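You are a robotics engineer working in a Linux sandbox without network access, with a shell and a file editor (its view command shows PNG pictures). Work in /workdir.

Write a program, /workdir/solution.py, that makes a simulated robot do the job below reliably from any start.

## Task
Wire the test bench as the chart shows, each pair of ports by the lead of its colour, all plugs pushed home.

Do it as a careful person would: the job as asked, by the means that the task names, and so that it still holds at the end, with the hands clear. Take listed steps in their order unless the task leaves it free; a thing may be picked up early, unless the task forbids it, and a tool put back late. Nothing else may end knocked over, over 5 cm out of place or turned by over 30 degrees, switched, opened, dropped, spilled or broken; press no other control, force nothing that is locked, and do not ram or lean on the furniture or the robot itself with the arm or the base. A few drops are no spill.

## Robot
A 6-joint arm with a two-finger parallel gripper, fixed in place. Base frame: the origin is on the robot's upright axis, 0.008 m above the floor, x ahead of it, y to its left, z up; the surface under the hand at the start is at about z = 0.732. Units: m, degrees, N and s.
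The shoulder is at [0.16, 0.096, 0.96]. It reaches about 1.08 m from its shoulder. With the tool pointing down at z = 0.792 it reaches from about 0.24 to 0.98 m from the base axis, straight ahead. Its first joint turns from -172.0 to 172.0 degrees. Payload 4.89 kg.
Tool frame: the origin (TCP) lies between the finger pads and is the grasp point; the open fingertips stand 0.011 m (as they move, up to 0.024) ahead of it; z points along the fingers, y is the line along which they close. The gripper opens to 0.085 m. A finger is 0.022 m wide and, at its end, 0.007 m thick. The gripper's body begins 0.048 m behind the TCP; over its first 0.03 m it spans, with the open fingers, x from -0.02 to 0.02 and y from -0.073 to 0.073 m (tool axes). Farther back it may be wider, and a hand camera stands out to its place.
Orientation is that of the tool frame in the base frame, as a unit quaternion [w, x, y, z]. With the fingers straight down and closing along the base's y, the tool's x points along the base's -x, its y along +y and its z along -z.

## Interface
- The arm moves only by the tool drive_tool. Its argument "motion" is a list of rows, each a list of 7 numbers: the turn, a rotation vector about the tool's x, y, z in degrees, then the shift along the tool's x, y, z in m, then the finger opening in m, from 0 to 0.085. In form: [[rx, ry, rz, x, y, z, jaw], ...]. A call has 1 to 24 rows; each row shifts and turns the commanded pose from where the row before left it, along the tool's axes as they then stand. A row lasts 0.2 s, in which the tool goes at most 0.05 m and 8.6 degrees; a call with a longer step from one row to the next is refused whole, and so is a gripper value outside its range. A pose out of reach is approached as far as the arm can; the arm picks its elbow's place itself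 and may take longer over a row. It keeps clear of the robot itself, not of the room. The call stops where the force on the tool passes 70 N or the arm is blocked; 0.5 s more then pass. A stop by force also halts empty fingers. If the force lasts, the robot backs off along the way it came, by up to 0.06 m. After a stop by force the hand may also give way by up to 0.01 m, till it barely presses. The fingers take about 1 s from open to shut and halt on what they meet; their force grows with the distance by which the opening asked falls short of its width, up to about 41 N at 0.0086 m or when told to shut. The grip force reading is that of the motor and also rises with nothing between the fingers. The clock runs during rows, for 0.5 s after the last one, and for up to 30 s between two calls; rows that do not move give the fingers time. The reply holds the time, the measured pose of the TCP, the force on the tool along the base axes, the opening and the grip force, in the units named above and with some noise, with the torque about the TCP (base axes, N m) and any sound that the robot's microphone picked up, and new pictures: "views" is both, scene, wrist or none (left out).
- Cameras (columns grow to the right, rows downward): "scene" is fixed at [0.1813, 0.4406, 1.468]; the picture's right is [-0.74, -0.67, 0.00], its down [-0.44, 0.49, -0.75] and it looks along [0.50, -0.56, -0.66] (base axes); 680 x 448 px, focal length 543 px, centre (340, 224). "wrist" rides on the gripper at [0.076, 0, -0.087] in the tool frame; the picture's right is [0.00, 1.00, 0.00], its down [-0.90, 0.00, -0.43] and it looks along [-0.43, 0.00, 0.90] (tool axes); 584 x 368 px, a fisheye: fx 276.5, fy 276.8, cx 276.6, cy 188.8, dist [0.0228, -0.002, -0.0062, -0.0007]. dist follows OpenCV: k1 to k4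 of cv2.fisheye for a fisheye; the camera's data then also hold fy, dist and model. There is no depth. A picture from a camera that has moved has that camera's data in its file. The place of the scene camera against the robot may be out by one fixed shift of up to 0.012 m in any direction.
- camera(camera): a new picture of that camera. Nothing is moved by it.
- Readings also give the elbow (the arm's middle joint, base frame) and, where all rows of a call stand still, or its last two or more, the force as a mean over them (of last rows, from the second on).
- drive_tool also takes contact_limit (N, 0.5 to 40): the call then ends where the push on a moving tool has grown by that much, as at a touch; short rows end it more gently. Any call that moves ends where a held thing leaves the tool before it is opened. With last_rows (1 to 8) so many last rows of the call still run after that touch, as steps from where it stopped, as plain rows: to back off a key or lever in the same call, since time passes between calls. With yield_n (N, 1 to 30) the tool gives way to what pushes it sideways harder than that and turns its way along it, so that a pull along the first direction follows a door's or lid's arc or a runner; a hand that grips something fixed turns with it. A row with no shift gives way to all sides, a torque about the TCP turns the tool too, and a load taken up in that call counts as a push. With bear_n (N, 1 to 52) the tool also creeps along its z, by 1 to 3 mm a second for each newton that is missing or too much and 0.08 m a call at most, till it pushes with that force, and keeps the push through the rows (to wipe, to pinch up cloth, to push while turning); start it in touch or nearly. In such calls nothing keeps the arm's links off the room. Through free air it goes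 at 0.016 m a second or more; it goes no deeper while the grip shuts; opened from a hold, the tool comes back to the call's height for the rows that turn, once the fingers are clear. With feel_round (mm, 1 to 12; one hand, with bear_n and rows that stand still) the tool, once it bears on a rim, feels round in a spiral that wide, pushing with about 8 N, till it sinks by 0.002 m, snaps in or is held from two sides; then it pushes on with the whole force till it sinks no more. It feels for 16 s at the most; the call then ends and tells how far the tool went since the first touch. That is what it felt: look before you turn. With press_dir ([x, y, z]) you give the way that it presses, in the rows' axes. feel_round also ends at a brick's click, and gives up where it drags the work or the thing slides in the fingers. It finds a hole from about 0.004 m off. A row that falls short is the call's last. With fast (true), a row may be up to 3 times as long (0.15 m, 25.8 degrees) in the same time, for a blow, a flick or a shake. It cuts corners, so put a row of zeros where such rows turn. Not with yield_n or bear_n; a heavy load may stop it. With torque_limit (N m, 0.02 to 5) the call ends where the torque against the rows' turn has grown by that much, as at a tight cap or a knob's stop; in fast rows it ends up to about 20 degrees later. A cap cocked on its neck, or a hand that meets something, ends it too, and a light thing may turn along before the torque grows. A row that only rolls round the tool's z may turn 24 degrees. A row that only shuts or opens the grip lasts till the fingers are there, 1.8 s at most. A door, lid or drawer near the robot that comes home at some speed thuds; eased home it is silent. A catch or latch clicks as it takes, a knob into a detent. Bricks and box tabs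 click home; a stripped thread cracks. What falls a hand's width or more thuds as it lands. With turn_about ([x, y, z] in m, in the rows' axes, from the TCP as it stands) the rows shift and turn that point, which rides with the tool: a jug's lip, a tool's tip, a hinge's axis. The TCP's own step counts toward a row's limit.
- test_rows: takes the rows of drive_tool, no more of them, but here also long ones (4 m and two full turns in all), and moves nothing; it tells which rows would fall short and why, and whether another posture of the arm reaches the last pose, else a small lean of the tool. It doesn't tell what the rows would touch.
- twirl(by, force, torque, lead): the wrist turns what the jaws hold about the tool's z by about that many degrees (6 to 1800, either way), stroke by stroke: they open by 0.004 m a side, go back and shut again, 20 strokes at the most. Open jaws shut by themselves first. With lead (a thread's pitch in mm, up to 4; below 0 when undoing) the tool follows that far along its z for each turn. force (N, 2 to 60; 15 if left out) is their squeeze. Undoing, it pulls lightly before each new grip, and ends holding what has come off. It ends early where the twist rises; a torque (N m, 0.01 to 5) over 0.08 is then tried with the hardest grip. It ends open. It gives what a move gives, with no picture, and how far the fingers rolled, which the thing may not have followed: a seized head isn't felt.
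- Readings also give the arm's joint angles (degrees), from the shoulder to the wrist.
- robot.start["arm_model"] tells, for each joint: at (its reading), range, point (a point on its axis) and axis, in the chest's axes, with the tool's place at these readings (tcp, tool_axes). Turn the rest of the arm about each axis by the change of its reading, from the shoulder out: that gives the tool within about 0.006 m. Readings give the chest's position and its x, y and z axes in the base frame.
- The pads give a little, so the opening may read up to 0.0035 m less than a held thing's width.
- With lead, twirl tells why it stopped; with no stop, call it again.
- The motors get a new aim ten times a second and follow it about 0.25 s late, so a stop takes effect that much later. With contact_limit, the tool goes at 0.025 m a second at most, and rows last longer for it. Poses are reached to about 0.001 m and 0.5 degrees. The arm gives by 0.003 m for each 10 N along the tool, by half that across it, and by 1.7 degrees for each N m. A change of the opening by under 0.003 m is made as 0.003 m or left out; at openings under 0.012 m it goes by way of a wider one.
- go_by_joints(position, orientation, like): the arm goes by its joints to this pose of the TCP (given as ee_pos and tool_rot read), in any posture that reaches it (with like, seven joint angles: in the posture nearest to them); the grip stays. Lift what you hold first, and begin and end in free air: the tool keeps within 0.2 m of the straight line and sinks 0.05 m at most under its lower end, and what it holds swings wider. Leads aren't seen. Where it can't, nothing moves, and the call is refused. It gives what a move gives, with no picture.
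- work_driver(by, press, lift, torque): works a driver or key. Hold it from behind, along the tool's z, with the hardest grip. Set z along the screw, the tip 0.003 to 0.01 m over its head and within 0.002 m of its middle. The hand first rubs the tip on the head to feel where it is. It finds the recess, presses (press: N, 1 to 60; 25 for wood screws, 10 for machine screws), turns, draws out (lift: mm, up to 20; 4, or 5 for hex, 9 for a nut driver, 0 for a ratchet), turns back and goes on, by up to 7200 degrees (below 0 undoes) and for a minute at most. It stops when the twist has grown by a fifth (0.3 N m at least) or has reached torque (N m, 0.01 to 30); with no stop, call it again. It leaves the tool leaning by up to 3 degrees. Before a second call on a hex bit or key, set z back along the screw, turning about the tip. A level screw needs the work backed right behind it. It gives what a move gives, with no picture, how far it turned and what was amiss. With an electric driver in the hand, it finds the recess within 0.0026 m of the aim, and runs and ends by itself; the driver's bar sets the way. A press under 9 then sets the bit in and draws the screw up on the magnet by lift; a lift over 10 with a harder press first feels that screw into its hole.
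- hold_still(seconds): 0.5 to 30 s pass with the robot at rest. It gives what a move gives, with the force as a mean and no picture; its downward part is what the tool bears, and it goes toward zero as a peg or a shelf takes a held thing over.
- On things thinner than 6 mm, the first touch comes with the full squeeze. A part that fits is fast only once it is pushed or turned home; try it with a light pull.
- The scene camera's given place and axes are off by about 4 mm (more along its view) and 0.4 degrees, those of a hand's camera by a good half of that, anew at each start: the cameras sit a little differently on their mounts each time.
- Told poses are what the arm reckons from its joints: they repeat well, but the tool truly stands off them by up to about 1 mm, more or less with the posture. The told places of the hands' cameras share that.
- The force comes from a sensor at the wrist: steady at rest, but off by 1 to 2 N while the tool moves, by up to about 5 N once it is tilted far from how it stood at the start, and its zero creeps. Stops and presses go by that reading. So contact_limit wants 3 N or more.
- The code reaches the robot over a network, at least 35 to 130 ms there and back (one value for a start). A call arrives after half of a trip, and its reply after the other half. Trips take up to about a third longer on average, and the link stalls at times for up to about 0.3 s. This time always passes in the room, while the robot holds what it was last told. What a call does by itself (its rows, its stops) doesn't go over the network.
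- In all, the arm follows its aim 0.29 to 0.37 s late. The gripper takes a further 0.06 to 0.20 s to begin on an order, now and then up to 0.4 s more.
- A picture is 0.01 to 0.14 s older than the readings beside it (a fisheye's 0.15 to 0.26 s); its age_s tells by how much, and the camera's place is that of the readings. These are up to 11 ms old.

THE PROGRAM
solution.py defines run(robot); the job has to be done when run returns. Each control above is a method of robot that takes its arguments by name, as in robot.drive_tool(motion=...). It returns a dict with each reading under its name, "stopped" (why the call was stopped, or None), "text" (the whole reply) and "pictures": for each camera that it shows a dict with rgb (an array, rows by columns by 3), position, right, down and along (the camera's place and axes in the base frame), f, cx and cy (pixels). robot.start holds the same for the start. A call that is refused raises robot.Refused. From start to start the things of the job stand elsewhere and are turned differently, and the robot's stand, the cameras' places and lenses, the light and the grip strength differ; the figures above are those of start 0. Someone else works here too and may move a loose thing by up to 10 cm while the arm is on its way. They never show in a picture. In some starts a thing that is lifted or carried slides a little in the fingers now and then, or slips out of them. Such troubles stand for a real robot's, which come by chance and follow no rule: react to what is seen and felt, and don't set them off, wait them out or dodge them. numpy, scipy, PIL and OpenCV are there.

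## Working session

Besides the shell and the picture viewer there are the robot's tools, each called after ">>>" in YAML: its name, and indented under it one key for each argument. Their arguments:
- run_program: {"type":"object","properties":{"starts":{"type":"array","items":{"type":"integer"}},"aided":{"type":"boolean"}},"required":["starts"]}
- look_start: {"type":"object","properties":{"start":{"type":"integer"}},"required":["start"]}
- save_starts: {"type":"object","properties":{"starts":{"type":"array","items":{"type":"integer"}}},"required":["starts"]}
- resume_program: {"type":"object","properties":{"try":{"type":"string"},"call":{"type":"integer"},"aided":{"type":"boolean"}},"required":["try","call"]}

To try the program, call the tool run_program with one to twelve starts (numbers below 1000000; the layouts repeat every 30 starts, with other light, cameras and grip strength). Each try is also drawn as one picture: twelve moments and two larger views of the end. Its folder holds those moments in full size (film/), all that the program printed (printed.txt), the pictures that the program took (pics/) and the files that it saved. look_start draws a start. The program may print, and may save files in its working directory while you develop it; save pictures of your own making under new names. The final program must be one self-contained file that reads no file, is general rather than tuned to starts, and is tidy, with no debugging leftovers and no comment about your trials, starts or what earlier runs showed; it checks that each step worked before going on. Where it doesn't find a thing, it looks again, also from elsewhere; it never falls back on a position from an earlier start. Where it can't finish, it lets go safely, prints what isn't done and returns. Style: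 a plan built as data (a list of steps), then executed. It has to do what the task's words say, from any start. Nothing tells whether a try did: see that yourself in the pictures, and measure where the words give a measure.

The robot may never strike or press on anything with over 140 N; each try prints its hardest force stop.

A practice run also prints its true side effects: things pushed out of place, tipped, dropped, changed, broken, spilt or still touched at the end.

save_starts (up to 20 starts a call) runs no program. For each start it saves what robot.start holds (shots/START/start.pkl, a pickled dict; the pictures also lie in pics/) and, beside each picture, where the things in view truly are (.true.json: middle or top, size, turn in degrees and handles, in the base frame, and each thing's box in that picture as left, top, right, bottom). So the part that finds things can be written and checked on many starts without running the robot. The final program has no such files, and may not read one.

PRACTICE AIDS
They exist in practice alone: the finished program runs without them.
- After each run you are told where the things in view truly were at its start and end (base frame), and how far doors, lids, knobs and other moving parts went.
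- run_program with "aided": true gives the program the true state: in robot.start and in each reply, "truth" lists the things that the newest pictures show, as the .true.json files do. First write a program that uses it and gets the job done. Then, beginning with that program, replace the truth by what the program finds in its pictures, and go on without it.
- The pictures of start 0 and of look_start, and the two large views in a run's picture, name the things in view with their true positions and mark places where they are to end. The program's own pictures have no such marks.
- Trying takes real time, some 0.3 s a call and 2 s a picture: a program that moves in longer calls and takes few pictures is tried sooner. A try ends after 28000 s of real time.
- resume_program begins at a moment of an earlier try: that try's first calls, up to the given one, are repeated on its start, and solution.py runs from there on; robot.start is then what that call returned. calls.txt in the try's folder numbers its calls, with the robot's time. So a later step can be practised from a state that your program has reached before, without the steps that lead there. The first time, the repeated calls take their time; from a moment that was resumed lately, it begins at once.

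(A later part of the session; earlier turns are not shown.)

```bash
cd /workdir && ls && wc -l src/*.py && cat build.sh && cat src/p6_job.py
```

```text
__pycache__
build.sh
pics
runs
shots
solution.py
src
start0
tmp
   38 src/base0.py
   28 src/cam0.py
   55 src/dev.py
   36 src/exp1.py
   23 src/exp2.py
   74 src/p1_data.py
  189 src/p2_geom.py
  117 src/p3_bench.py
  275 src/p4_leads.py
  240 src/p5_grips.py
  385 src/p6_job.py
 1460 total
#!/bin/bash
# build.sh dev | final   (lines marked #D are development only)
cd /workdir
if [ "$1" = final ]; then cat src/p?_*.py | grep -v '#D$' > solution.py; else cat src/p?_*.py src/dev.py $2 > solution.py; fi
python3 -m py_compile solution.py && wc -l solution.py


# ---------------------------------------------------------------- looking round

Step = namedtuple("Step", "colour port")
Scene = namedtuple("Scene", "views cells colours plugs seated")

# Where the hand looks at the ports from: x, y, z, heading, tilt.
PORT_LOOKS = [(-0.07, 0.08, 0.10, 0, 35), (-0.08, 0.0, 0.11, -35, 25), (-0.06, -0.06, 0.08, 0, 45), (-0.02, -0.15, 0.11, 0, 10),
              (-0.06, -0.16, 0.10, 35, 30), (-0.05, -0.26, 0.08, 0, 45), (-0.05, -0.33, 0.10, -35, 30), (-0.01, -0.41, 0.10, 0, 10),
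              (-0.05, -0.47, 0.08, 0, 40), (-0.05, -0.47, 0.10, 35, 30)]
# Where it looks at the table from, at first and on a second pass: x, y.
TABLE_LOOKS = [[(-0.15 if i % 2 else -0.06, y) for i, y in enumerate(np.linspace(-0.58, 0.19, 11))],
               [(-0.27, y) for y in np.linspace(-0.55, 0.15, 7)]]
TABLE_HEIGHT = 0.74


def look_from(arm, pose):
    """The view from this pose, or from as near to it as the arm reaches."""
    pose = next((near for near in (pose.shifted(-0.01 * i * AHEAD) for i in range(15)) if arm.reaches(near)), pose)
    return arm.look(*way_to(arm.aim, pose), jaw=0.0)


def find_bench(arm):
    """Sets the arm's work frame to the bench frame."""
    arm.frame = spot_bench(View(arm.robot.start["pictures"]["scene"]), TABLE_HEIGHT)
    TAG[0] = 'far'  #D
    views = [arm.look(Pose([-0.17, y, 0.20], hand_down(0, 35)), jaw=0.0) for y in (-0.3, -0.05)]
    arm.frame, likeness = align_fronts(views, arm.frame)
    if likeness < 0.85:
        raise GiveUp("the bench wasn't found")
    TAG[0] = 'near'  #D
    views = [look_from(arm, Pose([x, y, z], hand_down(heading, tilt))) for x, y, z, heading, tilt in PORT_LOOKS]
    for reach in (0.009, 0.004):
        arm.frame, arm.mount, names = fit_bench(views, arm.frame, arm.mount, reach)
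    note('bench', likeness, len(names))  #D
    if len(names) < 25:
        raise GiveUp("the ports weren't found")


def read_scene(views, steps, done):
    """What the views show of the leads. Steps whose plugs are seen not to be home are taken off done."""
    cells, likeness = carve(views)
    colours, likeness = np.array(COLOURS)[likeness.argmax(1)], likeness.max(1)
    seated, plugs, loose = [], [], np.ones(len(cells), bool)
    for step in steps:
        plug = plug_in_port(views, step.colour, step.port)
        if step in done and (plug.score < 0.25 or plug.pose.p[0] < -0.004):
            note('UNSEATED', step.colour, step.port, plug.score, plug.pose.p[0] * 1000)  #D
            done.remove(step)
        if step in done or plug.score > 0.45:
            (seated if step in done else plugs).append(plug)
            loose &= (colours != plug.colour) | (outside_plug(plug, cells) > 0.008)
    for colour in COLOURS:
        kinds = Counter(PORTS[step.port].kind for step in steps if step.colour == colour)
        kinds -= Counter(plug.kind for plug in seated + plugs if plug.colour == colour)
        if kinds:
            own = loose & (colours == colour)
            plugs += find_plugs(views, cells[own], likeness[own], colour, list(kinds.elements()))
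    return Scene(views, cells, colours, plugs, seated)


def survey(arm, steps, done):
    """Looks over the table, and from more places while plugs are missing."""
    views = []
    TAG[0] = 'survey'  #D
    for places in TABLE_LOOKS:
        if abs(places[0][1] - arm.pose.p[1]) > abs(places[-1][1] - arm.pose.p[1]):
            places = places[::-1]
        views += [LeadView(look_from(arm, Pose([x, y, 0.15], hand_down()))) for x, y in places]
        scene = read_scene(views, steps, done)
        if len(scene.plugs) + len(scene.seated) == len(steps):
            break
    keep_scene(scene, steps, done)  #D
    return scene


def inspect(arm, scene, plug):
    """The plug as close views from both its sides show it, or None if it is no longer there."""
    middle, views = middle_of(plug) * [1.0, 1.0, 0.0], []
    TAG[0] = 'side'  #D
    for side in (-1, 1):
        headings = [wrapped(heading_of(plug.pose.R[:, 0]) + side * turn) for turn in (70, 50, 30)]
        poses = [Pose(middle, turned(heading)) @ Pose([-0.025, 0.0, 0.085], hand_down(0, 12)) for heading in headings]
        poses = [pose.shifted(-back * AHEAD) for pose in poses for back in (0.0, 0.03, 0.06)]
        pose = next((pose for pose in poses if arm.reaches(pose) and clear_of_devices(pose, 0.0, 0.01)), None)
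        if pose:
            views.append(LeadView(look_from(arm, pose)))
    seen = fit_plug(views + scene.views, plug)
    note_plug('seen', arm, seen)  #D
    return rested(seen, scene) if seen.score > max(0.55, plug.score - 0.2) else None


# ---------------------------------------------------------------- handling a plug

# Where the pin feels for the hole, aside of and above where it should be.
FEELING = [(0, 0), (0, 0.0016), (0, -0.0016), (0, 0.0032), (0, -0.0032), (0.0014, 0), (-0.0014, 0), (0, 0.0048)]
FIRM = 17  # the force with which a plug is pressed to its stop, in newtons


def holds(arm, width):
    return width - 0.0036 < arm.opening < width + 0.0016


def let_go(arm, gap, back=0.0):
    """Opens the fingers by the gap and takes them off what they held, first backward and then up."""
    arm.move(jaw=max(arm.opening + gap, 0.013), rest=1)
    behind = arm.aim.shifted(-back * AHEAD)
    arm.move(behind, behind.shifted(-0.02 * behind.R[:, 2]), step=0.005)
    arm.move(arm.aim.shifted(-max(0.1 - arm.aim.p[2], 0.0) * behind.R[:, 2]), step=0.02)


def still_there(view, plug, grip):
    """Whether the view from above the grip shows what is to be taken where it was."""
    if in_port(plug):
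        return True
    if grip.width == CORD or not Outline([view], plug).windows:
        under_tips = grip.tool.outer(grid(span(0.008, 0.001), span(0.004, 0.001), FINGERTIP - 0.003))
        return view.view.sample(under_tips, view.maps[plug.colour].astype(np.float32)).max(1).mean() > 0.25
    now = fit_plug([view], plug)
    before, after = view.view.project(np.array([middle_of(plug), middle_of(now)]))
    note('hover', now.score, after - before)  #D
    return now.score > plug.score - 0.25 and np.linalg.norm(after - before) < 4


def take(arm, grip, plug):
    """Closes the fingers at the grip; False, with the hand clear again, if that didn't work."""
    def above(height):
        return grip.tool.shifted(height / grip.tool.R[2, 2] * grip.tool.R[:, 2])

    TAG[0] = 'hover'  #D
    arm.misses.append(grip.tool.outer(FINGERTIP * UP))  # till the plug has been carried off
    if not still_there(LeadView(arm.look(*way_to(arm.aim, above(0.055)), jaw=grip.jaw), grip.jaw), plug, grip):
        note('GONE')  #D
        return False
    arrived = arm.move(above(0.008), step=0.005, contact_limit=5)
    if arrived:
        arm.settle(above(0.005))
        arm.move(arm.aim.shifted(grip.tool.p - arm.pose.p), step=0.0012, contact_limit=4)
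        arrived = arm.pose.p[2] < grip.tool.p[2] + 0.002
    note('down', arrived, (arm.pose.p - grip.tool.p) * 1000, arm.force)  #D
    if arrived:
        arm.move(jaw=0.0, rest=1)
        note('width', arm.opening * 1000)  #D
        if holds(arm, grip.width):
            return True
    snap(arm, 'nogrip')  #D
    arm.move(jaw=grip.jaw, rest=1)
    arm.move(above(0.06), step=0.01)
    return False


def carry(arm, goal, width, limit):
    """Lifts what is held over the other leads and lowers it to the goal; False if it snags or is lost."""
    height = CARRY_HEIGHT + FINGERTIP
    up, over = (pose.shifted((height - pose.p[2]) * UP) for pose in (arm.aim, goal))
    return arm.move(up, *way_to(up, over), goal, step=0.004, contact_limit=limit) and holds(arm, width)


def draw_out(arm, scene, plug):
    """Draws the held plug back from under the devices and the plugs in them; False if it snags."""
    tip = plug.pose.outer(SHAPES[plug.kind].pin * AHEAD)
    beneath = any(abs(other.pose.p[1] - point[1]) < 0.018 for other in scene.seated for point in (tip, middle_of(plug)))
    way = max(tip[0], middle_of(plug)[0]) + (0.04 if beneath else 0.014)
    return way < 0 or arm.move(arm.aim.shifted([-way, 0.0, 0.002]), step=0.003, contact_limit=5)


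def lay_down(arm, goal, width):
    """Puts what is held on the table at the goal; where it snags on the way, a little before that."""
    start, arrived = arm.aim, False
    if arm.opening > 0.001:
        arrived = carry(arm, goal.shifted(0.012 * UP), width, 4)
        if not arrived:
            note('SNAG', arm.reply['stopped'], arm.opening * 1000); snap(arm, 'snag')  #D
            arm.move(arm.aim.shifted(np.clip(start.p - arm.aim.p, -0.02, 0.02) * [1.0, 1.0, 0.0]), step=0.005)
        arm.move(arm.aim.shifted((0.002 - tip_height(arm.pose)) * UP), step=0.002, contact_limit=3)
    let_go(arm, 0.016)
    return arrived


def push(arm, idle, farthest, force, until=lambda: False):
    """Pushes ahead in small steps up to that force, giving way to what the port does sideways."""
    for _ in range(30):
        load = arm.force - idle
        if until() or -load[0] > force or arm.pose.p[0] > farthest:
            return
        if not arm.move(arm.aim.shifted([0.001, *np.clip(0.0001 * load[1:], -0.0004, 0.0004)])):
            return
        note('  push', (arm.pose.p - [farthest - 0.004, 0, 0]) * 1000, arm.force - idle, arm.sounds)  #D


def ease_off(arm, more=0.0):
    arm.move(arm.aim.shifted((min(arm.pose.p[0] - arm.aim.p[0], 0.0) - more) * AHEAD))


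def insert(arm, home, pin):
    """Feels for the port with the held plug and pushes it to its stop; False if it doesn't snap in."""
    def depth():
        return arm.pose.p[0] - home.p[0] + pin

    def snapped():
        return "snap" in arm.sounds

    width, farthest = arm.opening, home.p[0] + 0.004
    for aside, higher in FEELING:
        arm.settle(home.shifted([-pin - 0.004, aside, higher]))
        idle, arm.sounds = arm.force, ""
        if not higher and not aside: snap(arm, 'pre')  #D
        arm.move(arm.aim.shifted((pin + 0.003) * AHEAD), step=0.0008, contact_limit=4)
        touch = depth()
        note('poke', higher * 1000., depth() * 1000, (arm.pose.p - home.p)[1:] * 1000, arm.force - idle, arm.sounds)  #D
        push(arm, idle, farthest, 12, snapped)
        if snapped() or depth() > min(touch + 0.0008, 0.003):
            push(arm, idle, farthest, 45, snapped)
            if snapped():
                push(arm, idle, farthest, np.clip((idle - arm.force)[0] + 6, FIRM, 24))
            ease_off(arm)
            return snapped()
        snap(arm, 'miss')  #D
        ease_off(arm, 0.004)
        if not holds(arm, width):
            break
    return False


def knobs_at(port):
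    return KNOB_LENGTH if port.startswith("SUPPLY") else 0.0


def plug_in(arm, scene, plug, grip, port):
    """Takes a plug to its port and pushes it home; failing that, lays it on the table again."""
    if not take(arm, grip, plug):
        return False
    grip, pin = grip._replace(tool=arm.pose), SHAPES[plug.kind].pin
    home = home_pose(grip.tool, plug, port)
    before = home.shifted(-(pin + knobs_at(port) + 0.01) * AHEAD)
    if arm.move(before, step=0.002) if in_port(plug) else draw_out(arm, scene, plug) and carry(arm, before, grip.width, 5):
        arm.misses.pop()
        if insert(arm, home, pin):
            let_go(arm, 0.005, back=knobs_at(port) + 0.002)
            return True
        arm.move(arm.aim.shifted((before.p[0] - arm.aim.p[0]) * AHEAD), step=0.003)
    else: note('CARRY', arm.reply['stopped'], arm.opening * 1000, arm.force, arm.pose.p * 1000); snap(arm, 'snag')  #D
    lay_down(arm, free_place(arm, scene, plug, grip), grip.width)
    return False


def move_aside(arm, scene, plug, keep_off=np.zeros((0, 2))):
    """Lays a plug where the fingers have room, off the given course of a cord."""
    grip = moving_grip(arm, scene, plug)
    if grip: note('FREE', grip.cost, grip.width * 1000, plug.pose.inner(grip.tool.p) * 1000)  #D
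    if grip and take(arm, grip, plug):
        goal = free_place(arm, scene, plug, grip, keep_off)
        note('free', plug.pose.p * 1000, goal.p * 1000)  #D
        if not draw_out(arm, scene, plug):
            note('STUCK'); snap(arm, 'snag')  #D
            let_go(arm, 0.008)
        elif lay_down(arm, goal, grip.width):
            arm.misses.pop()


def press_home(arm, scene, step):
    """Takes a plug that is in its port, sets it straight and presses it to its stop once more."""
    plug = next(plug for plug in scene.seated if plug.pose.p[1] == PORTS[step.port].y)
    grip = plugging_grip(arm, scene, plug, step.port)
    note('press', step.port, grip and grip.cost, plug.pose.p[0] * 1000, heading_of(plug.pose.R[:, 0]))  #D
    if grip and take(arm, grip, plug):
        home, idle = home_pose(arm.pose, plug, step.port), arm.force
        if abs(heading_of(plug.pose.R[:, 0])) > 1:
            arm.move(home.shifted(plug.pose.p[0] * AHEAD), step=0.001)
        push(arm, idle, home.p[0] + 0.002, FIRM)
        ease_off(arm)
        let_go(arm, 0.005, back=knobs_at(step.port) + 0.002)


# ---------------------------------------------------------------- the job

ROUNDS = 26
Choice = namedtuple("Choice", "cost step plug course in_way")


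def weigh(arm, scene, step, plug):
    """What it takes to do a step next with this plug, and which loose plugs its cord would come to lie on."""
    port, others = port_place(step.port), [other for other in scene.plugs if other.colour != plug.colour and not in_port(other)]
    twin = next((other for other in scene.plugs if other.colour == plug.colour and other is not plug), None)
    grip = plugging_grip(arm, scene, rested(plug, scene), step.port)
    cost, course, in_way = (grip.cost if grip else ROOMY) + 4 * (1 - plug.score), COURSES[plug.colour], []
    if twin and not in_port(twin):
        # The other plug stays where it is if this one is taken away from it, else it is dragged along.
        side = np.sign(twin.pose.p[1] - plug.pose.p[1])
        dragged = 0.35 * (port[0] - plug.pose.p[0]) * ramp(side * (port[1] - plug.pose.p[1]), -0.06, -0.01)
        place = middle_of(twin) + [dragged, 0.4 * side * dragged, 0.0]
        course = cord_course(port, place)
        cost += 1.2 * ramp(side * (place[1] - port[1]), 0.05, 0.0) + 1.0 * ramp(place[0], -0.06, -0.02) * (dragged > 0.005) + 8 * dragged
        if abs(place[1] - port[1]) < 0.03 and place[0] > -0.16:
            in_way.append(twin)
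    lies = scene.cells[scene.colours == plug.colour]
    for other in others:
        middle = middle_of(other)
        if distances(middle, course) < 0.027:
            in_way.append(other)
        else:
            cost += 0.8 * (distances(middle, COURSES[plug.colour]) < 0.027)
        swept = (middle[1] - plug.pose.p[1]) * (middle[1] - port[1]) < 0
        cost += 0.4 * swept * ramp(middle[0], -0.03, -0.12) + 0.5 * ramp(distances(middle, lies), 0.04, 0.015)
    for colour in {other.colour for other in others}:
        crosses = scene.cells[scene.colours == colour]
        theirs, own = crosses[distances(crosses, lies) < 0.008, 2], lies[distances(lies, crosses) < 0.008, 2]
        if len(theirs) > 10 and len(own) > 10 and np.median(theirs) > np.median(own):
            cost += 1.2  # that lead lies on top and would be dragged along
    return Choice(float(cost + len(in_way)), step, plug, np.vstack([course, COURSES[plug.colour]]), in_way)


def choose(arm, scene, pending, tries):
    """The pending step that is best done next, a lead at a time; None if no plug or cord for one is seen."""
    choices = []
    for step in pending:
        kind, course = PORTS[step.port].kind, COURSES[step.colour]
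        plugs = [plug for plug in scene.plugs if (plug.colour, plug.kind) == (step.colour, kind)]
        options = [weigh(arm, scene, step, plug) for plug in plugs if not in_port(plug)]
        options += [Choice(0.0, step, plug, course, []) for plug in plugs if plug.pose.p[1] == PORTS[step.port].y]
        if len(plugs) < sum((other.colour, PORTS[other.port].kind) == (step.colour, kind) for other in pending):
            options.append(Choice(1.0, step, hidden_plug(scene, step.colour, kind), course, []))
        begun = any(plug.colour == step.colour for plug in scene.seated)
        choices += [option._replace(cost=option.cost + max(tries[step] - 1, 0) * 1.5 + (0 if begun else 5)) for option in options if option.plug]
    note('choices', ' '.join('%s/%s:%.1f(%d)' % (c.step.colour[:3], c.step.port[0] + c.step.port[-1], c.cost, len(c.in_way)) for c in sorted(choices, key=lambda c: c[0])[:5]))  #D
    return min(choices, key=lambda choice: choice.cost, default=None)


def work_on(arm, scene, choice, tries):
    """Does the chosen step, or else moves a plug to make room for it. True if the step is done."""
    step = choice.step
    in_way = choice.in_way if tries[step, "room"] < 3 else []
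    tries[(step, "room") if in_way else step] += 1
    plug = min(in_way, key=lambda other: -other.score, default=choice.plug)
    note('STEP', step.colour, step.port, plug.score, 'try', tries[step], 'plugs', len(scene.plugs), 12 - len(scene.seated))  #D
    if in_way: note('WAY', plug.colour)  #D
    if plug.score and not in_port(plug):
        plug = inspect(arm, scene, plug)
        if plug is None:
            return False
    if in_way:
        move_aside(arm, scene, plug, choice.course[:25] if plug.colour == step.colour else choice.course)
        return False
    grip = plugging_grip(arm, scene, plug, step.port)
    if grip is None:
        move_aside(arm, scene, plug)
        return False
    note('grip', grip.cost, 'tilt', np.degrees(np.arccos(-grip.tool.R[2, 2])), plug.pose.inner(grip.tool.outer([-.011, 0, .0242])) * 1000, grip.jaw * 1000, 'z', plug.pose.p[2] * 1000, pitch_of(plug.pose))  #D
    return plug_in(arm, scene, plug, grip, step.port)


def execute(arm, plan, done):
    """Works through the plan, in the order that the lie of the leads suggests, till all plugs are seen home."""
    tries, pressed = Counter(), False
    for _ in range(ROUNDS):
        scene = survey(arm, plan, done)
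        pending = [step for step in plan if step not in done]
        if pending:
            choice, pressed = choose(arm, scene, pending, tries), False
            if choice is None:
                raise GiveUp("the remaining plugs aren't to be seen")
            if work_on(arm, scene, choice, tries):
                done.append(choice.step)
        elif pressed:
            return
        else:
            note('PRESS')  #D
            for step in sorted(plan, key=lambda step: abs(PORTS[step.port].y - arm.pose.p[1])):
                press_home(arm, scene, step)
            pressed = True


def run(robot):
    plan = [Step(colour, port) for colour, *ports in CHART for port in ports]
    arm, done = Arm(robot), []
    try:
        find_bench(arm)
        execute(arm, plan, done)
    except GiveUp as reason:
        print("Stopped:", reason)
    arm.move(arm.aim.shifted([-0.08, 0.0, 0.1]))
    for step in plan:
        if step not in done:
            print(f"Not done: the {step.colour} lead isn't in {step.port}.")
```

```bash
cd /workdir && cat src/p5_grips.py src/dev.py tmp/summ.py
```

```text
# ---------------------------------------------------------------- planning grips and ways

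FINGERTIP, FINGER_HALF, FINGER_END = 0.0242, 0.011, 0.007
CORD, LEAD_LENGTH = 0.004, 0.43
CARRY_HEIGHT = 0.056
ROOMY = 2.0  # the highest cost of a grip that is still worth trying
Grip = namedtuple("Grip", "tool jaw width cost")


def device_points():
    """Points on the devices, which the hand has to keep clear of."""
    parts = [ring(-KNOB_LENGTH, KNOB_RADIUS) + [0.0, y, KNOB_HEIGHT] for y in KNOBS_Y]
    for front in FRONTS.values():
        ys = np.arange(front.right, front.left + 0.003, 0.005)
        parts += [grid(0.0, ys, np.arange(front.top, front.bottom, -0.007)), grid(np.arange(0.02, 0.15, 0.02), ys, front.top)]
    return np.vstack([part.reshape(-1, 3) for part in parts])


DEVICES = device_points()


def into_hand(tool, jaw, points):
    """How deep points lie in the hand, the gap between its fingers included; negative outside."""
    x, y, z = tool.inner(points).T
    above_tips = FINGERTIP - z
    side = jaw / 2 + np.interp(above_tips, [0.0, 0.010, 0.040, 0.043, 0.085], [FINGER_END, 0.0125, 0.015, 0.030, 0.060])
    front = np.interp(above_tips, [0.037, 0.050, 0.100, 0.102], [FINGER_HALF, 0.020, 0.020, 0.045])
    back = np.interp(above_tips, [0.037, 0.050, 0.088, 0.090], [FINGER_HALF, 0.020, 0.020, 0.110])
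    return np.min([above_tips, side - abs(y), front + x, back - x], 0)


def clear_of_devices(tool, jaw=0.03, margin=0.003):
    return into_hand(tool, jaw, DEVICES[abs(DEVICES[:, 1] - tool.p[1]) < 0.16]).max() < -margin


def way_to(start, goal):
    """Poses that lead from start to goal, farther from the devices where they are in the way."""
    turn = Rotation.from_matrix(start.R.T @ goal.R).as_rotvec()
    line = [Pose(start.p + part * (goal.p - start.p), start.R @ Rotation.from_rotvec(part * turn).as_matrix())
            for part in np.linspace(0.05, 0.95, 13)]
    back = np.zeros(3)
    while not all(clear_of_devices(pose.shifted(back), margin=0.008) for pose in line):
        back -= 0.015 * AHEAD
    return [start.shifted(back), goal.shifted(back), goal] if back.any() else [goal]


def tip_height(tool):
    return tool.outer(grid([-FINGER_HALF, FINGER_HALF], 0.0, FINGERTIP))[:, 2].min()


def tool_on(pose, tilt, behind, depth):
    """The tool with its fingers beside a thing that lies along the pose's x.

    The fingertips begin that far behind the pose's origin and reach that deep under it."""
    attitude = pose.R @ hand_down(0.0, tilt)
    lowest = pose.outer([-behind - 2 * FINGER_HALF * np.cos(np.radians(tilt)), 0.0, -depth])
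    tool = Pose(lowest - attitude @ [FINGER_HALF, 0.0, FINGERTIP], attitude)
    return tool.shifted(max(0.0007 - tip_height(tool), 0.0) * UP)


def crowding(tool, jaw, cells, solids):
    """How much is in the fingers' way; about 1 for a grazing touch. Cords give way to the fingers' backs."""
    under_tips = ramp(abs(tool.inner(cells)[:, 1]) - jaw / 2 - FINGER_END, 0.002, -0.001)
    soft = ramp(into_hand(tool, jaw, cells), -0.001, 0.003) * (0.15 + 0.85 * under_tips)
    return float(soft.sum() + 2 * ramp(into_hand(tool, jaw, solids), -0.001, 0.002).sum()) / 8


def other_plugs(plug, scene):
    """Points that fill the bodies and pins of all other plugs."""
    solids = [np.zeros((0, 3))]
    for other in scene.plugs + scene.seated:
        if other.colour != plug.colour or np.linalg.norm(middle_of(other) - middle_of(plug)) > 0.008:
            box = other.pose.outer(grid(span(0.04, CELL), span(0.008, CELL), span(0.008, CELL)).reshape(-1, 3))
            solids.append(box[outside_plug(other, box) < 0])
    return np.vstack(solids)


def cells_around(plug, scene):
    """The taken cells near a plug, without those of the plug and of the start of its cord."""
    near = np.linalg.norm(scene.cells[:, :2] - plug.pose.p[:2], axis=1) < 0.08
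    cells, own = scene.cells[near], scene.colours[near] == plug.colour
    x, y, z = plug.pose.inner(cells).T
    flattened = plug.pose.outer(np.column_stack([x, y, 0.3 * z]))
    its_cord = (x < 0) & (np.hypot(y, 0.5 * z) < 0.002 - 0.1 * x)
    return cells[~(own & (its_cord | (outside_plug(plug, flattened) < 0.004))) & (outside_plug(plug, cells) > 0.001)]


def covering(plug, cells):
    """How many cells lie over a plug, so that they would be lifted with it."""
    x, y, z = plug.pose.inner(cells).T
    return np.sum((z > 0.003) & (outside_plug(plug, plug.pose.outer(np.column_stack([x, y, 0 * z]))) < 0.001))


def rested(plug, scene):
    """The plug with its shoulder on the table, unless it is clearly propped up."""
    shape, resting = SHAPES[plug.kind], cross_section(plug.kind, plug.on_edge)[1] / 2
    place, pitch = plug.pose.p - SEEN_HIGHER.get(plug.colour, 0.0) * UP, pitch_of(plug.pose)
    alone = np.sum(outside_plug(plug, cells_around(plug, scene)) < 0.004) < 3
    if pitch < 1.5 and (alone or pitch > -2.0):
        pitch = 0.0
    slope = np.sin(np.radians(pitch))
    lowest = max(resting, resting - shape.length * slope, 0.002 + shape.pin * slope)
    if place[2] < lowest + (0.003 if alone else 0.0012):
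        place[2] = lowest
    return plug._replace(pose=Pose(place, turned(heading_of(plug.pose.R[:, 0]), pitch)))


def home_pose(tool, plug, port):
    """Where the tool is when the plug that it took at that pose is home in the port."""
    along = unit(np.cross(tool.R[:, 1], plug.pose.R[:, 2]))
    centred = tool.outer(tool.inner(plug.pose.p) * [1.0, 0.0, 1.0])
    held = Pose(centred, np.column_stack([along, tool.R[:, 1], np.cross(along, tool.R[:, 1])]))
    return Pose(port_place(port)) @ held.inverse() @ tool


def usable(arm, tool, jaw):
    return all(arm.reaches(pose) and clear_of_devices(pose, jaw) for pose in (tool, tool @ Pose(-0.06 * UP)))


def best_grip(arm, grips, limit, suits=lambda grip: True):
    """The cheapest usable grip under the limit, or None; places where a grip has failed cost extra."""
    grips = [grip._replace(cost=grip.cost + sum(ROOMY for miss in arm.misses if np.linalg.norm(miss - grip.tool.outer(FINGERTIP * UP)) < 0.01))
             for grip in grips]
    return next((grip for grip in sorted(grips, key=lambda grip: grip.cost)
                 if grip.cost < limit and usable(arm, grip.tool, grip.jaw) and suits(grip)), None)


def plugging_grip(arm, scene, plug, port):
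    """The best grip with which the plug can be put into the port, or None."""
    if plug.on_edge or not plug.score:
        return None
    shape, cells, solids = SHAPES[plug.kind], cells_around(plug, scene), other_plugs(plug, scene)
    covered, grips = covering(plug, np.vstack([cells, solids])) / 12, []
    tilts = (26,) if port.startswith("SUPPLY") else (10, 18, 26)
    for tilt, behind, depth, gap in product(tilts, (0.0035, 0.007, 0.011), (shape.height / 2 + 0.001, 0.0028), (0.011, 0.006)):
        tool, jaw = tool_on(plug.pose, tilt, behind, depth), shape.width + gap
        overhang = max(behind + 0.0003 * tilt + 0.012 - shape.length, 0.0)
        awkward = 0.01 * (tilt - 10) + 20 * behind + 150 * overhang + 0.4 * (depth < 0.003) + 0.15 * (gap < 0.01)
        grips.append(Grip(tool, jaw, shape.width, awkward + covered + crowding(tool, jaw, cells, solids)))
    return best_grip(arm, grips, 3 * ROOMY if in_port(plug) else ROOMY, lambda grip: arm.reaches(home_pose(grip.tool, plug, port)))


def follow(cells, start, length):
    """Poses along the cord that runs back from the start pose, each with its x toward the start."""
    points = list(start.outer([[0.0, 0.0, 0.0], [-0.008, 0.0, 0.0]]))
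    while len(points) < length / 0.008:
        way, offsets = unit(points[-1] - points[-2]), cells - points[-1]
        ahead = offsets @ way
        aside = np.linalg.norm((offsets - np.outer(ahead, way)) * [1.0, 1.0, 0.6], axis=1)
        groups = (offsets[(abs(ahead - reach) < 0.004) & (aside < 0.004 + 0.3 * reach)] for reach in (0.009, 0.016, 0.024, 0.032))
        found = next((group for group in groups if len(group) > 1), None)
        if found is None:
            break
        points.append(points[-1] + 0.008 * unit(found.mean(0)))
    return [Pose(point, turned(heading_of(before - after))) for before, point, after in zip(points, points[1:], points[2:])]


def trace_cord(plug, scene, length=0.16):
    return follow(scene.cells[scene.colours == plug.colour], plug.pose @ Pose(-SHAPES[plug.kind].length * AHEAD), length)


def hidden_plug(scene, colour, kind):
    """A stand-in for a plug that can't be made out, where its cord leads to; None if no cord is seen."""
    cells = scene.cells[scene.colours == colour]
    ends = [plug for plug in scene.plugs + scene.seated if plug.colour == colour]
    if ends:
        cord = trace_cord(ends[0], scene, LEAD_LENGTH)
    else:
        starts = [Pose(cell, turned(heading)) for cell in cells[np.argsort(cells[:, 0])[:200:20]] for heading in (-90, 90, 180)]
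        cord = max((follow(cells, start, LEAD_LENGTH / 2) for start in starts), key=len, default=[])
    if len(cord) < 10:
        return None
    return Plug(colour, kind, cord[-3] @ Pose(R=turned(180)) @ Pose(SHAPES[kind].length * AHEAD), False, 0.0)


def moving_grip(arm, scene, plug):
    """The best grip on a plug or its cord for laying the plug elsewhere, or None."""
    def add(pose, depth, width, awkward, cells):
        pose = pose @ Pose(R=turned(180 * (abs(heading_of(pose.R[:, 0])) > 100)))
        for tilt, gap in product((0, 18), (0.010, 0.0055)):
            tool = tool_on(pose, tilt, -FINGER_HALF, depth)
            cost = awkward + 0.01 * tilt + 0.25 * (gap < 0.01) + crowding(tool, width + gap, cells, solids)
            grips.append(Grip(tool, width + gap, width, cost))

    width, height = cross_section(plug.kind, plug.on_edge)
    solids, grips = other_plugs(plug, scene), []
    for part in (0.0, 0.25, 0.5, 0.8, 1.1) if plug.score else ():
        add(plug.pose @ Pose(-part * SHAPES[plug.kind].length * AHEAD), height / 2, width, 0.5 * abs(part - 0.5), cells_around(plug, scene))
    for index, pose in list(enumerate(trace_cord(plug, scene, 0.2)))[2:]:
        x, y, z = pose.inner(scene.cells).T
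        foreign = (scene.colours != plug.colour) | (np.hypot(y, 0.4 * z) > 0.0055)
        add(pose, 0.007, CORD, 0.5 + 0.1 * index, scene.cells[foreign & (np.hypot(x, y) < 0.07)])
    return best_grip(arm, grips, np.inf)


def cord_course(end, other_end):
    """Roughly where a lead lies, seen from above, whose plugs are at these places."""
    slack = np.sqrt(max((LEAD_LENGTH / 2) ** 2 - ((end[1] - other_end[1]) / 2) ** 2, 0.0))
    part = np.linspace(0.0, 1.0, 61)[:, None]
    across = 0.5 - 0.5 * np.cos(np.pi * part)
    return (end + across * (other_end - end) - slack * np.sin(np.pi * part) * AHEAD)[:, :2]


COURSES = {colour: cord_course(port_place(port), port_place(other_port)) for colour, port, other_port in CHART}


def distances(points, others):
    """How far each of the points is from the nearest of the others, seen from above."""
    return cKDTree(np.vstack([np.asarray(others)[..., :2], [9.0, 9.0]])).query(np.asarray(points)[..., :2])[0]


def free_place(arm, scene, plug, grip, keep_off=np.zeros((0, 2))):
    """The tool's pose for laying a plug, taken with that grip, on bare table near where it is now.

    The place keeps off the given course of a cord, and if it can, off those still to be laid."""
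    cord = [plug.pose.p] + [pose.p for pose in trace_cord(plug, scene, 0.2 if grip.width == CORD else 0.1)]
    moves_along = (scene.colours == plug.colour) & (distances(scene.cells, cord) < 0.016)
    heading, middle = heading_of(plug.pose.R[:, 0]), middle_of(plug) * [1.0, 1.0, 0.0]
    places = grid(np.arange(-0.30, -0.055, 0.006), np.arange(-0.55, 0.17, 0.006), 0.0).reshape(-1, 3)
    shifts = places - middle - (arm.pose.p - grip.tool.p) * [1.0, 1.0, 0.0]
    costs = 8 * np.linalg.norm(shifts, axis=1) + 3 * ramp(distances(places, keep_off), 0.045, 0.02)
    costs += 4 * ramp(distances(places, np.vstack([scene.cells[~moves_along], other_plugs(plug, scene)])), 0.036, 0.012)
    seated = [other.colour for other in scene.seated]
    for colour in COLOURS:
        if colour != plug.colour and seated.count(colour) < 2:
            costs += 0.4 * ramp(distances(places, COURSES[colour]), 0.04, 0.025)
    for other in scene.seated + scene.plugs:
        if other.colour == plug.colour:  # the lead mustn't come taut
            costs += 9 * ramp(distances(places, [other.pose.p]), 0.26, 0.32)
    if grip.width == CORD:  # a cord pulls its plug, but doesn't push it
        back = unit((grip.tool.p - middle) * [1.0, 1.0, 0.0])
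        costs += 25 * (np.linalg.norm(shifts, axis=1) - shifts @ back)
    for place, kept in product(places[np.argsort(costs)], (1.0,) if grip.width == CORD else (0.3, 0.6, 1.0)):
        goal = Pose(place, turned(kept * heading)) @ Pose(middle, turned(heading)).inverse() @ grip.tool
        goal = goal.shifted((0.001 - tip_height(goal)) * UP)
        if usable(arm, goal, 0.035):
            return goal
    return grip.tool


# ---- development only
import pickle, time, traceback
LOG = []; SCENES = []; NOTES = open('notes.txt', 'w'); SPY = []
class Spy:
    def __init__(s, robot):
        s._r = robot; s.start = robot.start; s.Refused = robot.Refused; s.n = 0; s.last = robot.start; SPY[:] = [s]
    def __getattr__(s, name):
        f = getattr(s._r, name)
        def call(**kw):
            r = f(**kw); s.n += name != 'camera'
            if 'ee_pos' in r: s.last = r
            if r.get('heard') and r['heard'] != 'snap': note('HEARD', r['heard'])
            if r.get('stopped') and 'contact_limit' not in kw: note('STOPPED', r['stopped'])
            for c, pic in (r.get('pictures') or {}).items():
                d = dict(pic); d.update(tag=TAG[0], call=s.n, truth=r.get('truth'), ee_pos=s.last['ee_pos'], tool_rot=s.last['tool_rot'], jaw=s.last['grip_width'], t=s.last['t'])
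                if ARM: d.update(frame=(ARM[0].frame.p, ARM[0].frame.R), mount=(ARM[0].mount.p, ARM[0].mount.R))
                d['sum'] = int(np.asarray(d.pop('rgb'), np.int64).sum())
                LOG.append(d)
            return r
        return call
def note(*a):
    def f(x):
        if isinstance(x, np.ndarray): return '[' + ' '.join('%.1f' % v for v in x.ravel()) + ']'
        return '%.2f' % x if isinstance(x, (float, np.floating)) else str(x)
    NOTES.write('c%d p%d ' % (SPY[0].n, len(LOG) - 1) + ' '.join(map(f, a)) + '\n'); NOTES.flush()
def snap(arm, tag):
    TAG[0] = tag; arm.robot.camera(camera='wrist')
def keep_scene(scene, pending, seated):
    SCENES.append(dict(pic=len(LOG) - 1, n=len(scene.views), cells=scene.cells.astype(np.float16), colours=np.array([(COLOURS + ['']).index(c) for c in scene.colours], np.int8),
                       plugs=[(p.colour, p.kind, p.pose.p, p.pose.R, p.on_edge, p.score) for p in scene.plugs + scene.seated], pending=[tuple(s) for s in pending], seated=[tuple(s) for s in seated]))
    note('scene', len(SCENES) - 1, 'views', len(scene.views), 't', int(SPY[0].last['t']))
def note_plug(tag, arm, p):
    s = SHAPES[p.kind]; c = p.pose.outer((s.pin - s.length) / 2 * AHEAD); fr = arm.frame; e = ''
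    T = [t for d in LOG[-2:] for t in d['truth'] or [] if t['name'] == p.colour + ' plug']
    if T:
        t = min(T, key=lambda t: np.linalg.norm(fr.inner(t['centre']) - c))
        e = np.r_[(c - fr.inner(t['centre'])) @ p.pose.R * 1000, (heading_of((fr @ p.pose).R[:, 0]) - t['yaw']) % 180 - 90, t.get('tilt', 90) - 90]
    note(tag, p.colour, p.kind, 'EDGE' * p.on_edge, p.score, p.pose.p * 1000, 'hd', int(heading_of(p.pose.R[:, 0])), 'pitch', -np.degrees(np.arcsin(p.pose.R[2, 0])), 'err', e)
TAG = ['']; ARM = []
_init = Arm.__init__
def _init2(s, robot):
    _init(s, robot); ARM[:] = [s]
Arm.__init__ = _init2
_run = run
def run(robot):
    t0 = time.time()
    try:
        _run(Spy(robot))
    except Exception:
        note('CRASH', traceback.format_exc()); print(traceback.format_exc()[-400:])
    finally:
        pickle.dump((LOG, SCENES), open('log.pkl', 'wb'))
        note('END real %.0f s' % (time.time() - t0), 'sim', SPY[0].last['t'])
import sys,re,glob
# summ.py 'NNN_*' [all]: one line per attempt that wasn't a clean first-poke success
for f in sorted(glob.glob(f'/workdir/runs/{sys.argv[1]}/notes.txt'),key=lambda f:int(f.split('start')[1].split('/')[0])):
    out=[];sc='';end=''
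    for l in open(f):
        w=l.split()
        if len(w)<3: continue
        k=w[2]; v=[float(x) for x in re.findall(r'-?\d+\.\d+',l)]
        if k=='scene': sc='s'+w[3]+' '+w[1]
        elif k=='STEP': cur=dict(t=[sc,w[3][:3]+'/'+w[4][0]+w[-7][-1]],ok=0,n=0,bad=0,F=0); out.append(cur); cur['t']+=['HID']*(w[-6]=='0.00')
        elif k=='seen': cur['t'].append('E'*('EDGE' in l)+'%.2f(%d,%d,%d) h%s p%d'%(v[0],v[1],v[2],v[3],w[w.index('hd')+1],v[4])+(' e(%.0f,%.0f,%.0f,%.0f)'%(v[5],v[7],v[8],abs(v[4])+v[9]) if len(v)>6 else ''))
        elif k=='grip': cur['t'].append('g%.1f/t%d/b%d'%(v[0],v[1],-v[2]))
        elif k=='FREE': cur['t'].append('FREE%.1f/w%d/x%d'%(v[0],v[1],v[2]))
        elif k=='free': cur['t'].append('to(%d,%d)'%(v[3],v[4])+' STOP'*('stop' in l))
        elif k=='down' and 'False' in l: cur['t'].append('DOWN%.0f'%v[2])
        elif k=='width': cur['t'].append('w%.1f'%v[0])
        elif k=='poke': cur['t'].append('%+.0f:%.1f'%(v[0],v[1])); cur['n']+=1; cur['ok']|='snap' in l
        elif k=='push':
            if not cur['ok']: cur['F']=max(cur['F'],-v[3])
            cur['ok']|='snap' in l; cur['x']=v[0]
        elif k=='CARRY': cur['t'].append('CARRY '+('left' if 'left' in l else 'stop' if 'stop' in l else '')+' w%.1f (%d,%d,%d)'%(v[-7],v[-3],v[-2],v[-1]))
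        elif k in('GONE','HEARD','STOPPED','UNSEATED','CRASH') and out: cur['t'].append(' '.join(w[2:9])); cur['bad']=1
        elif k.isupper() and k!='END' and out: cur['t'].append(' '.join(w[2:7])); cur['bad']=1
        elif k=='END': end=' '.join(w[3:])
    print('==',f.split('/')[-2],len(out),'rounds',sum(c['ok'] for c in out),'ok',end,'maxF',[int(c['F']) for c in out if c['ok'] and c['F']>19])
    for c in out:
        if len(sys.argv)>2 or not c['ok'] or c['n']>1 or c['bad']: print(' ',' '.join(c['t']),('x%.1f F%d'%(c['x'],c['F']) if 'x' in c else ''),'OK'*c['ok'])
```

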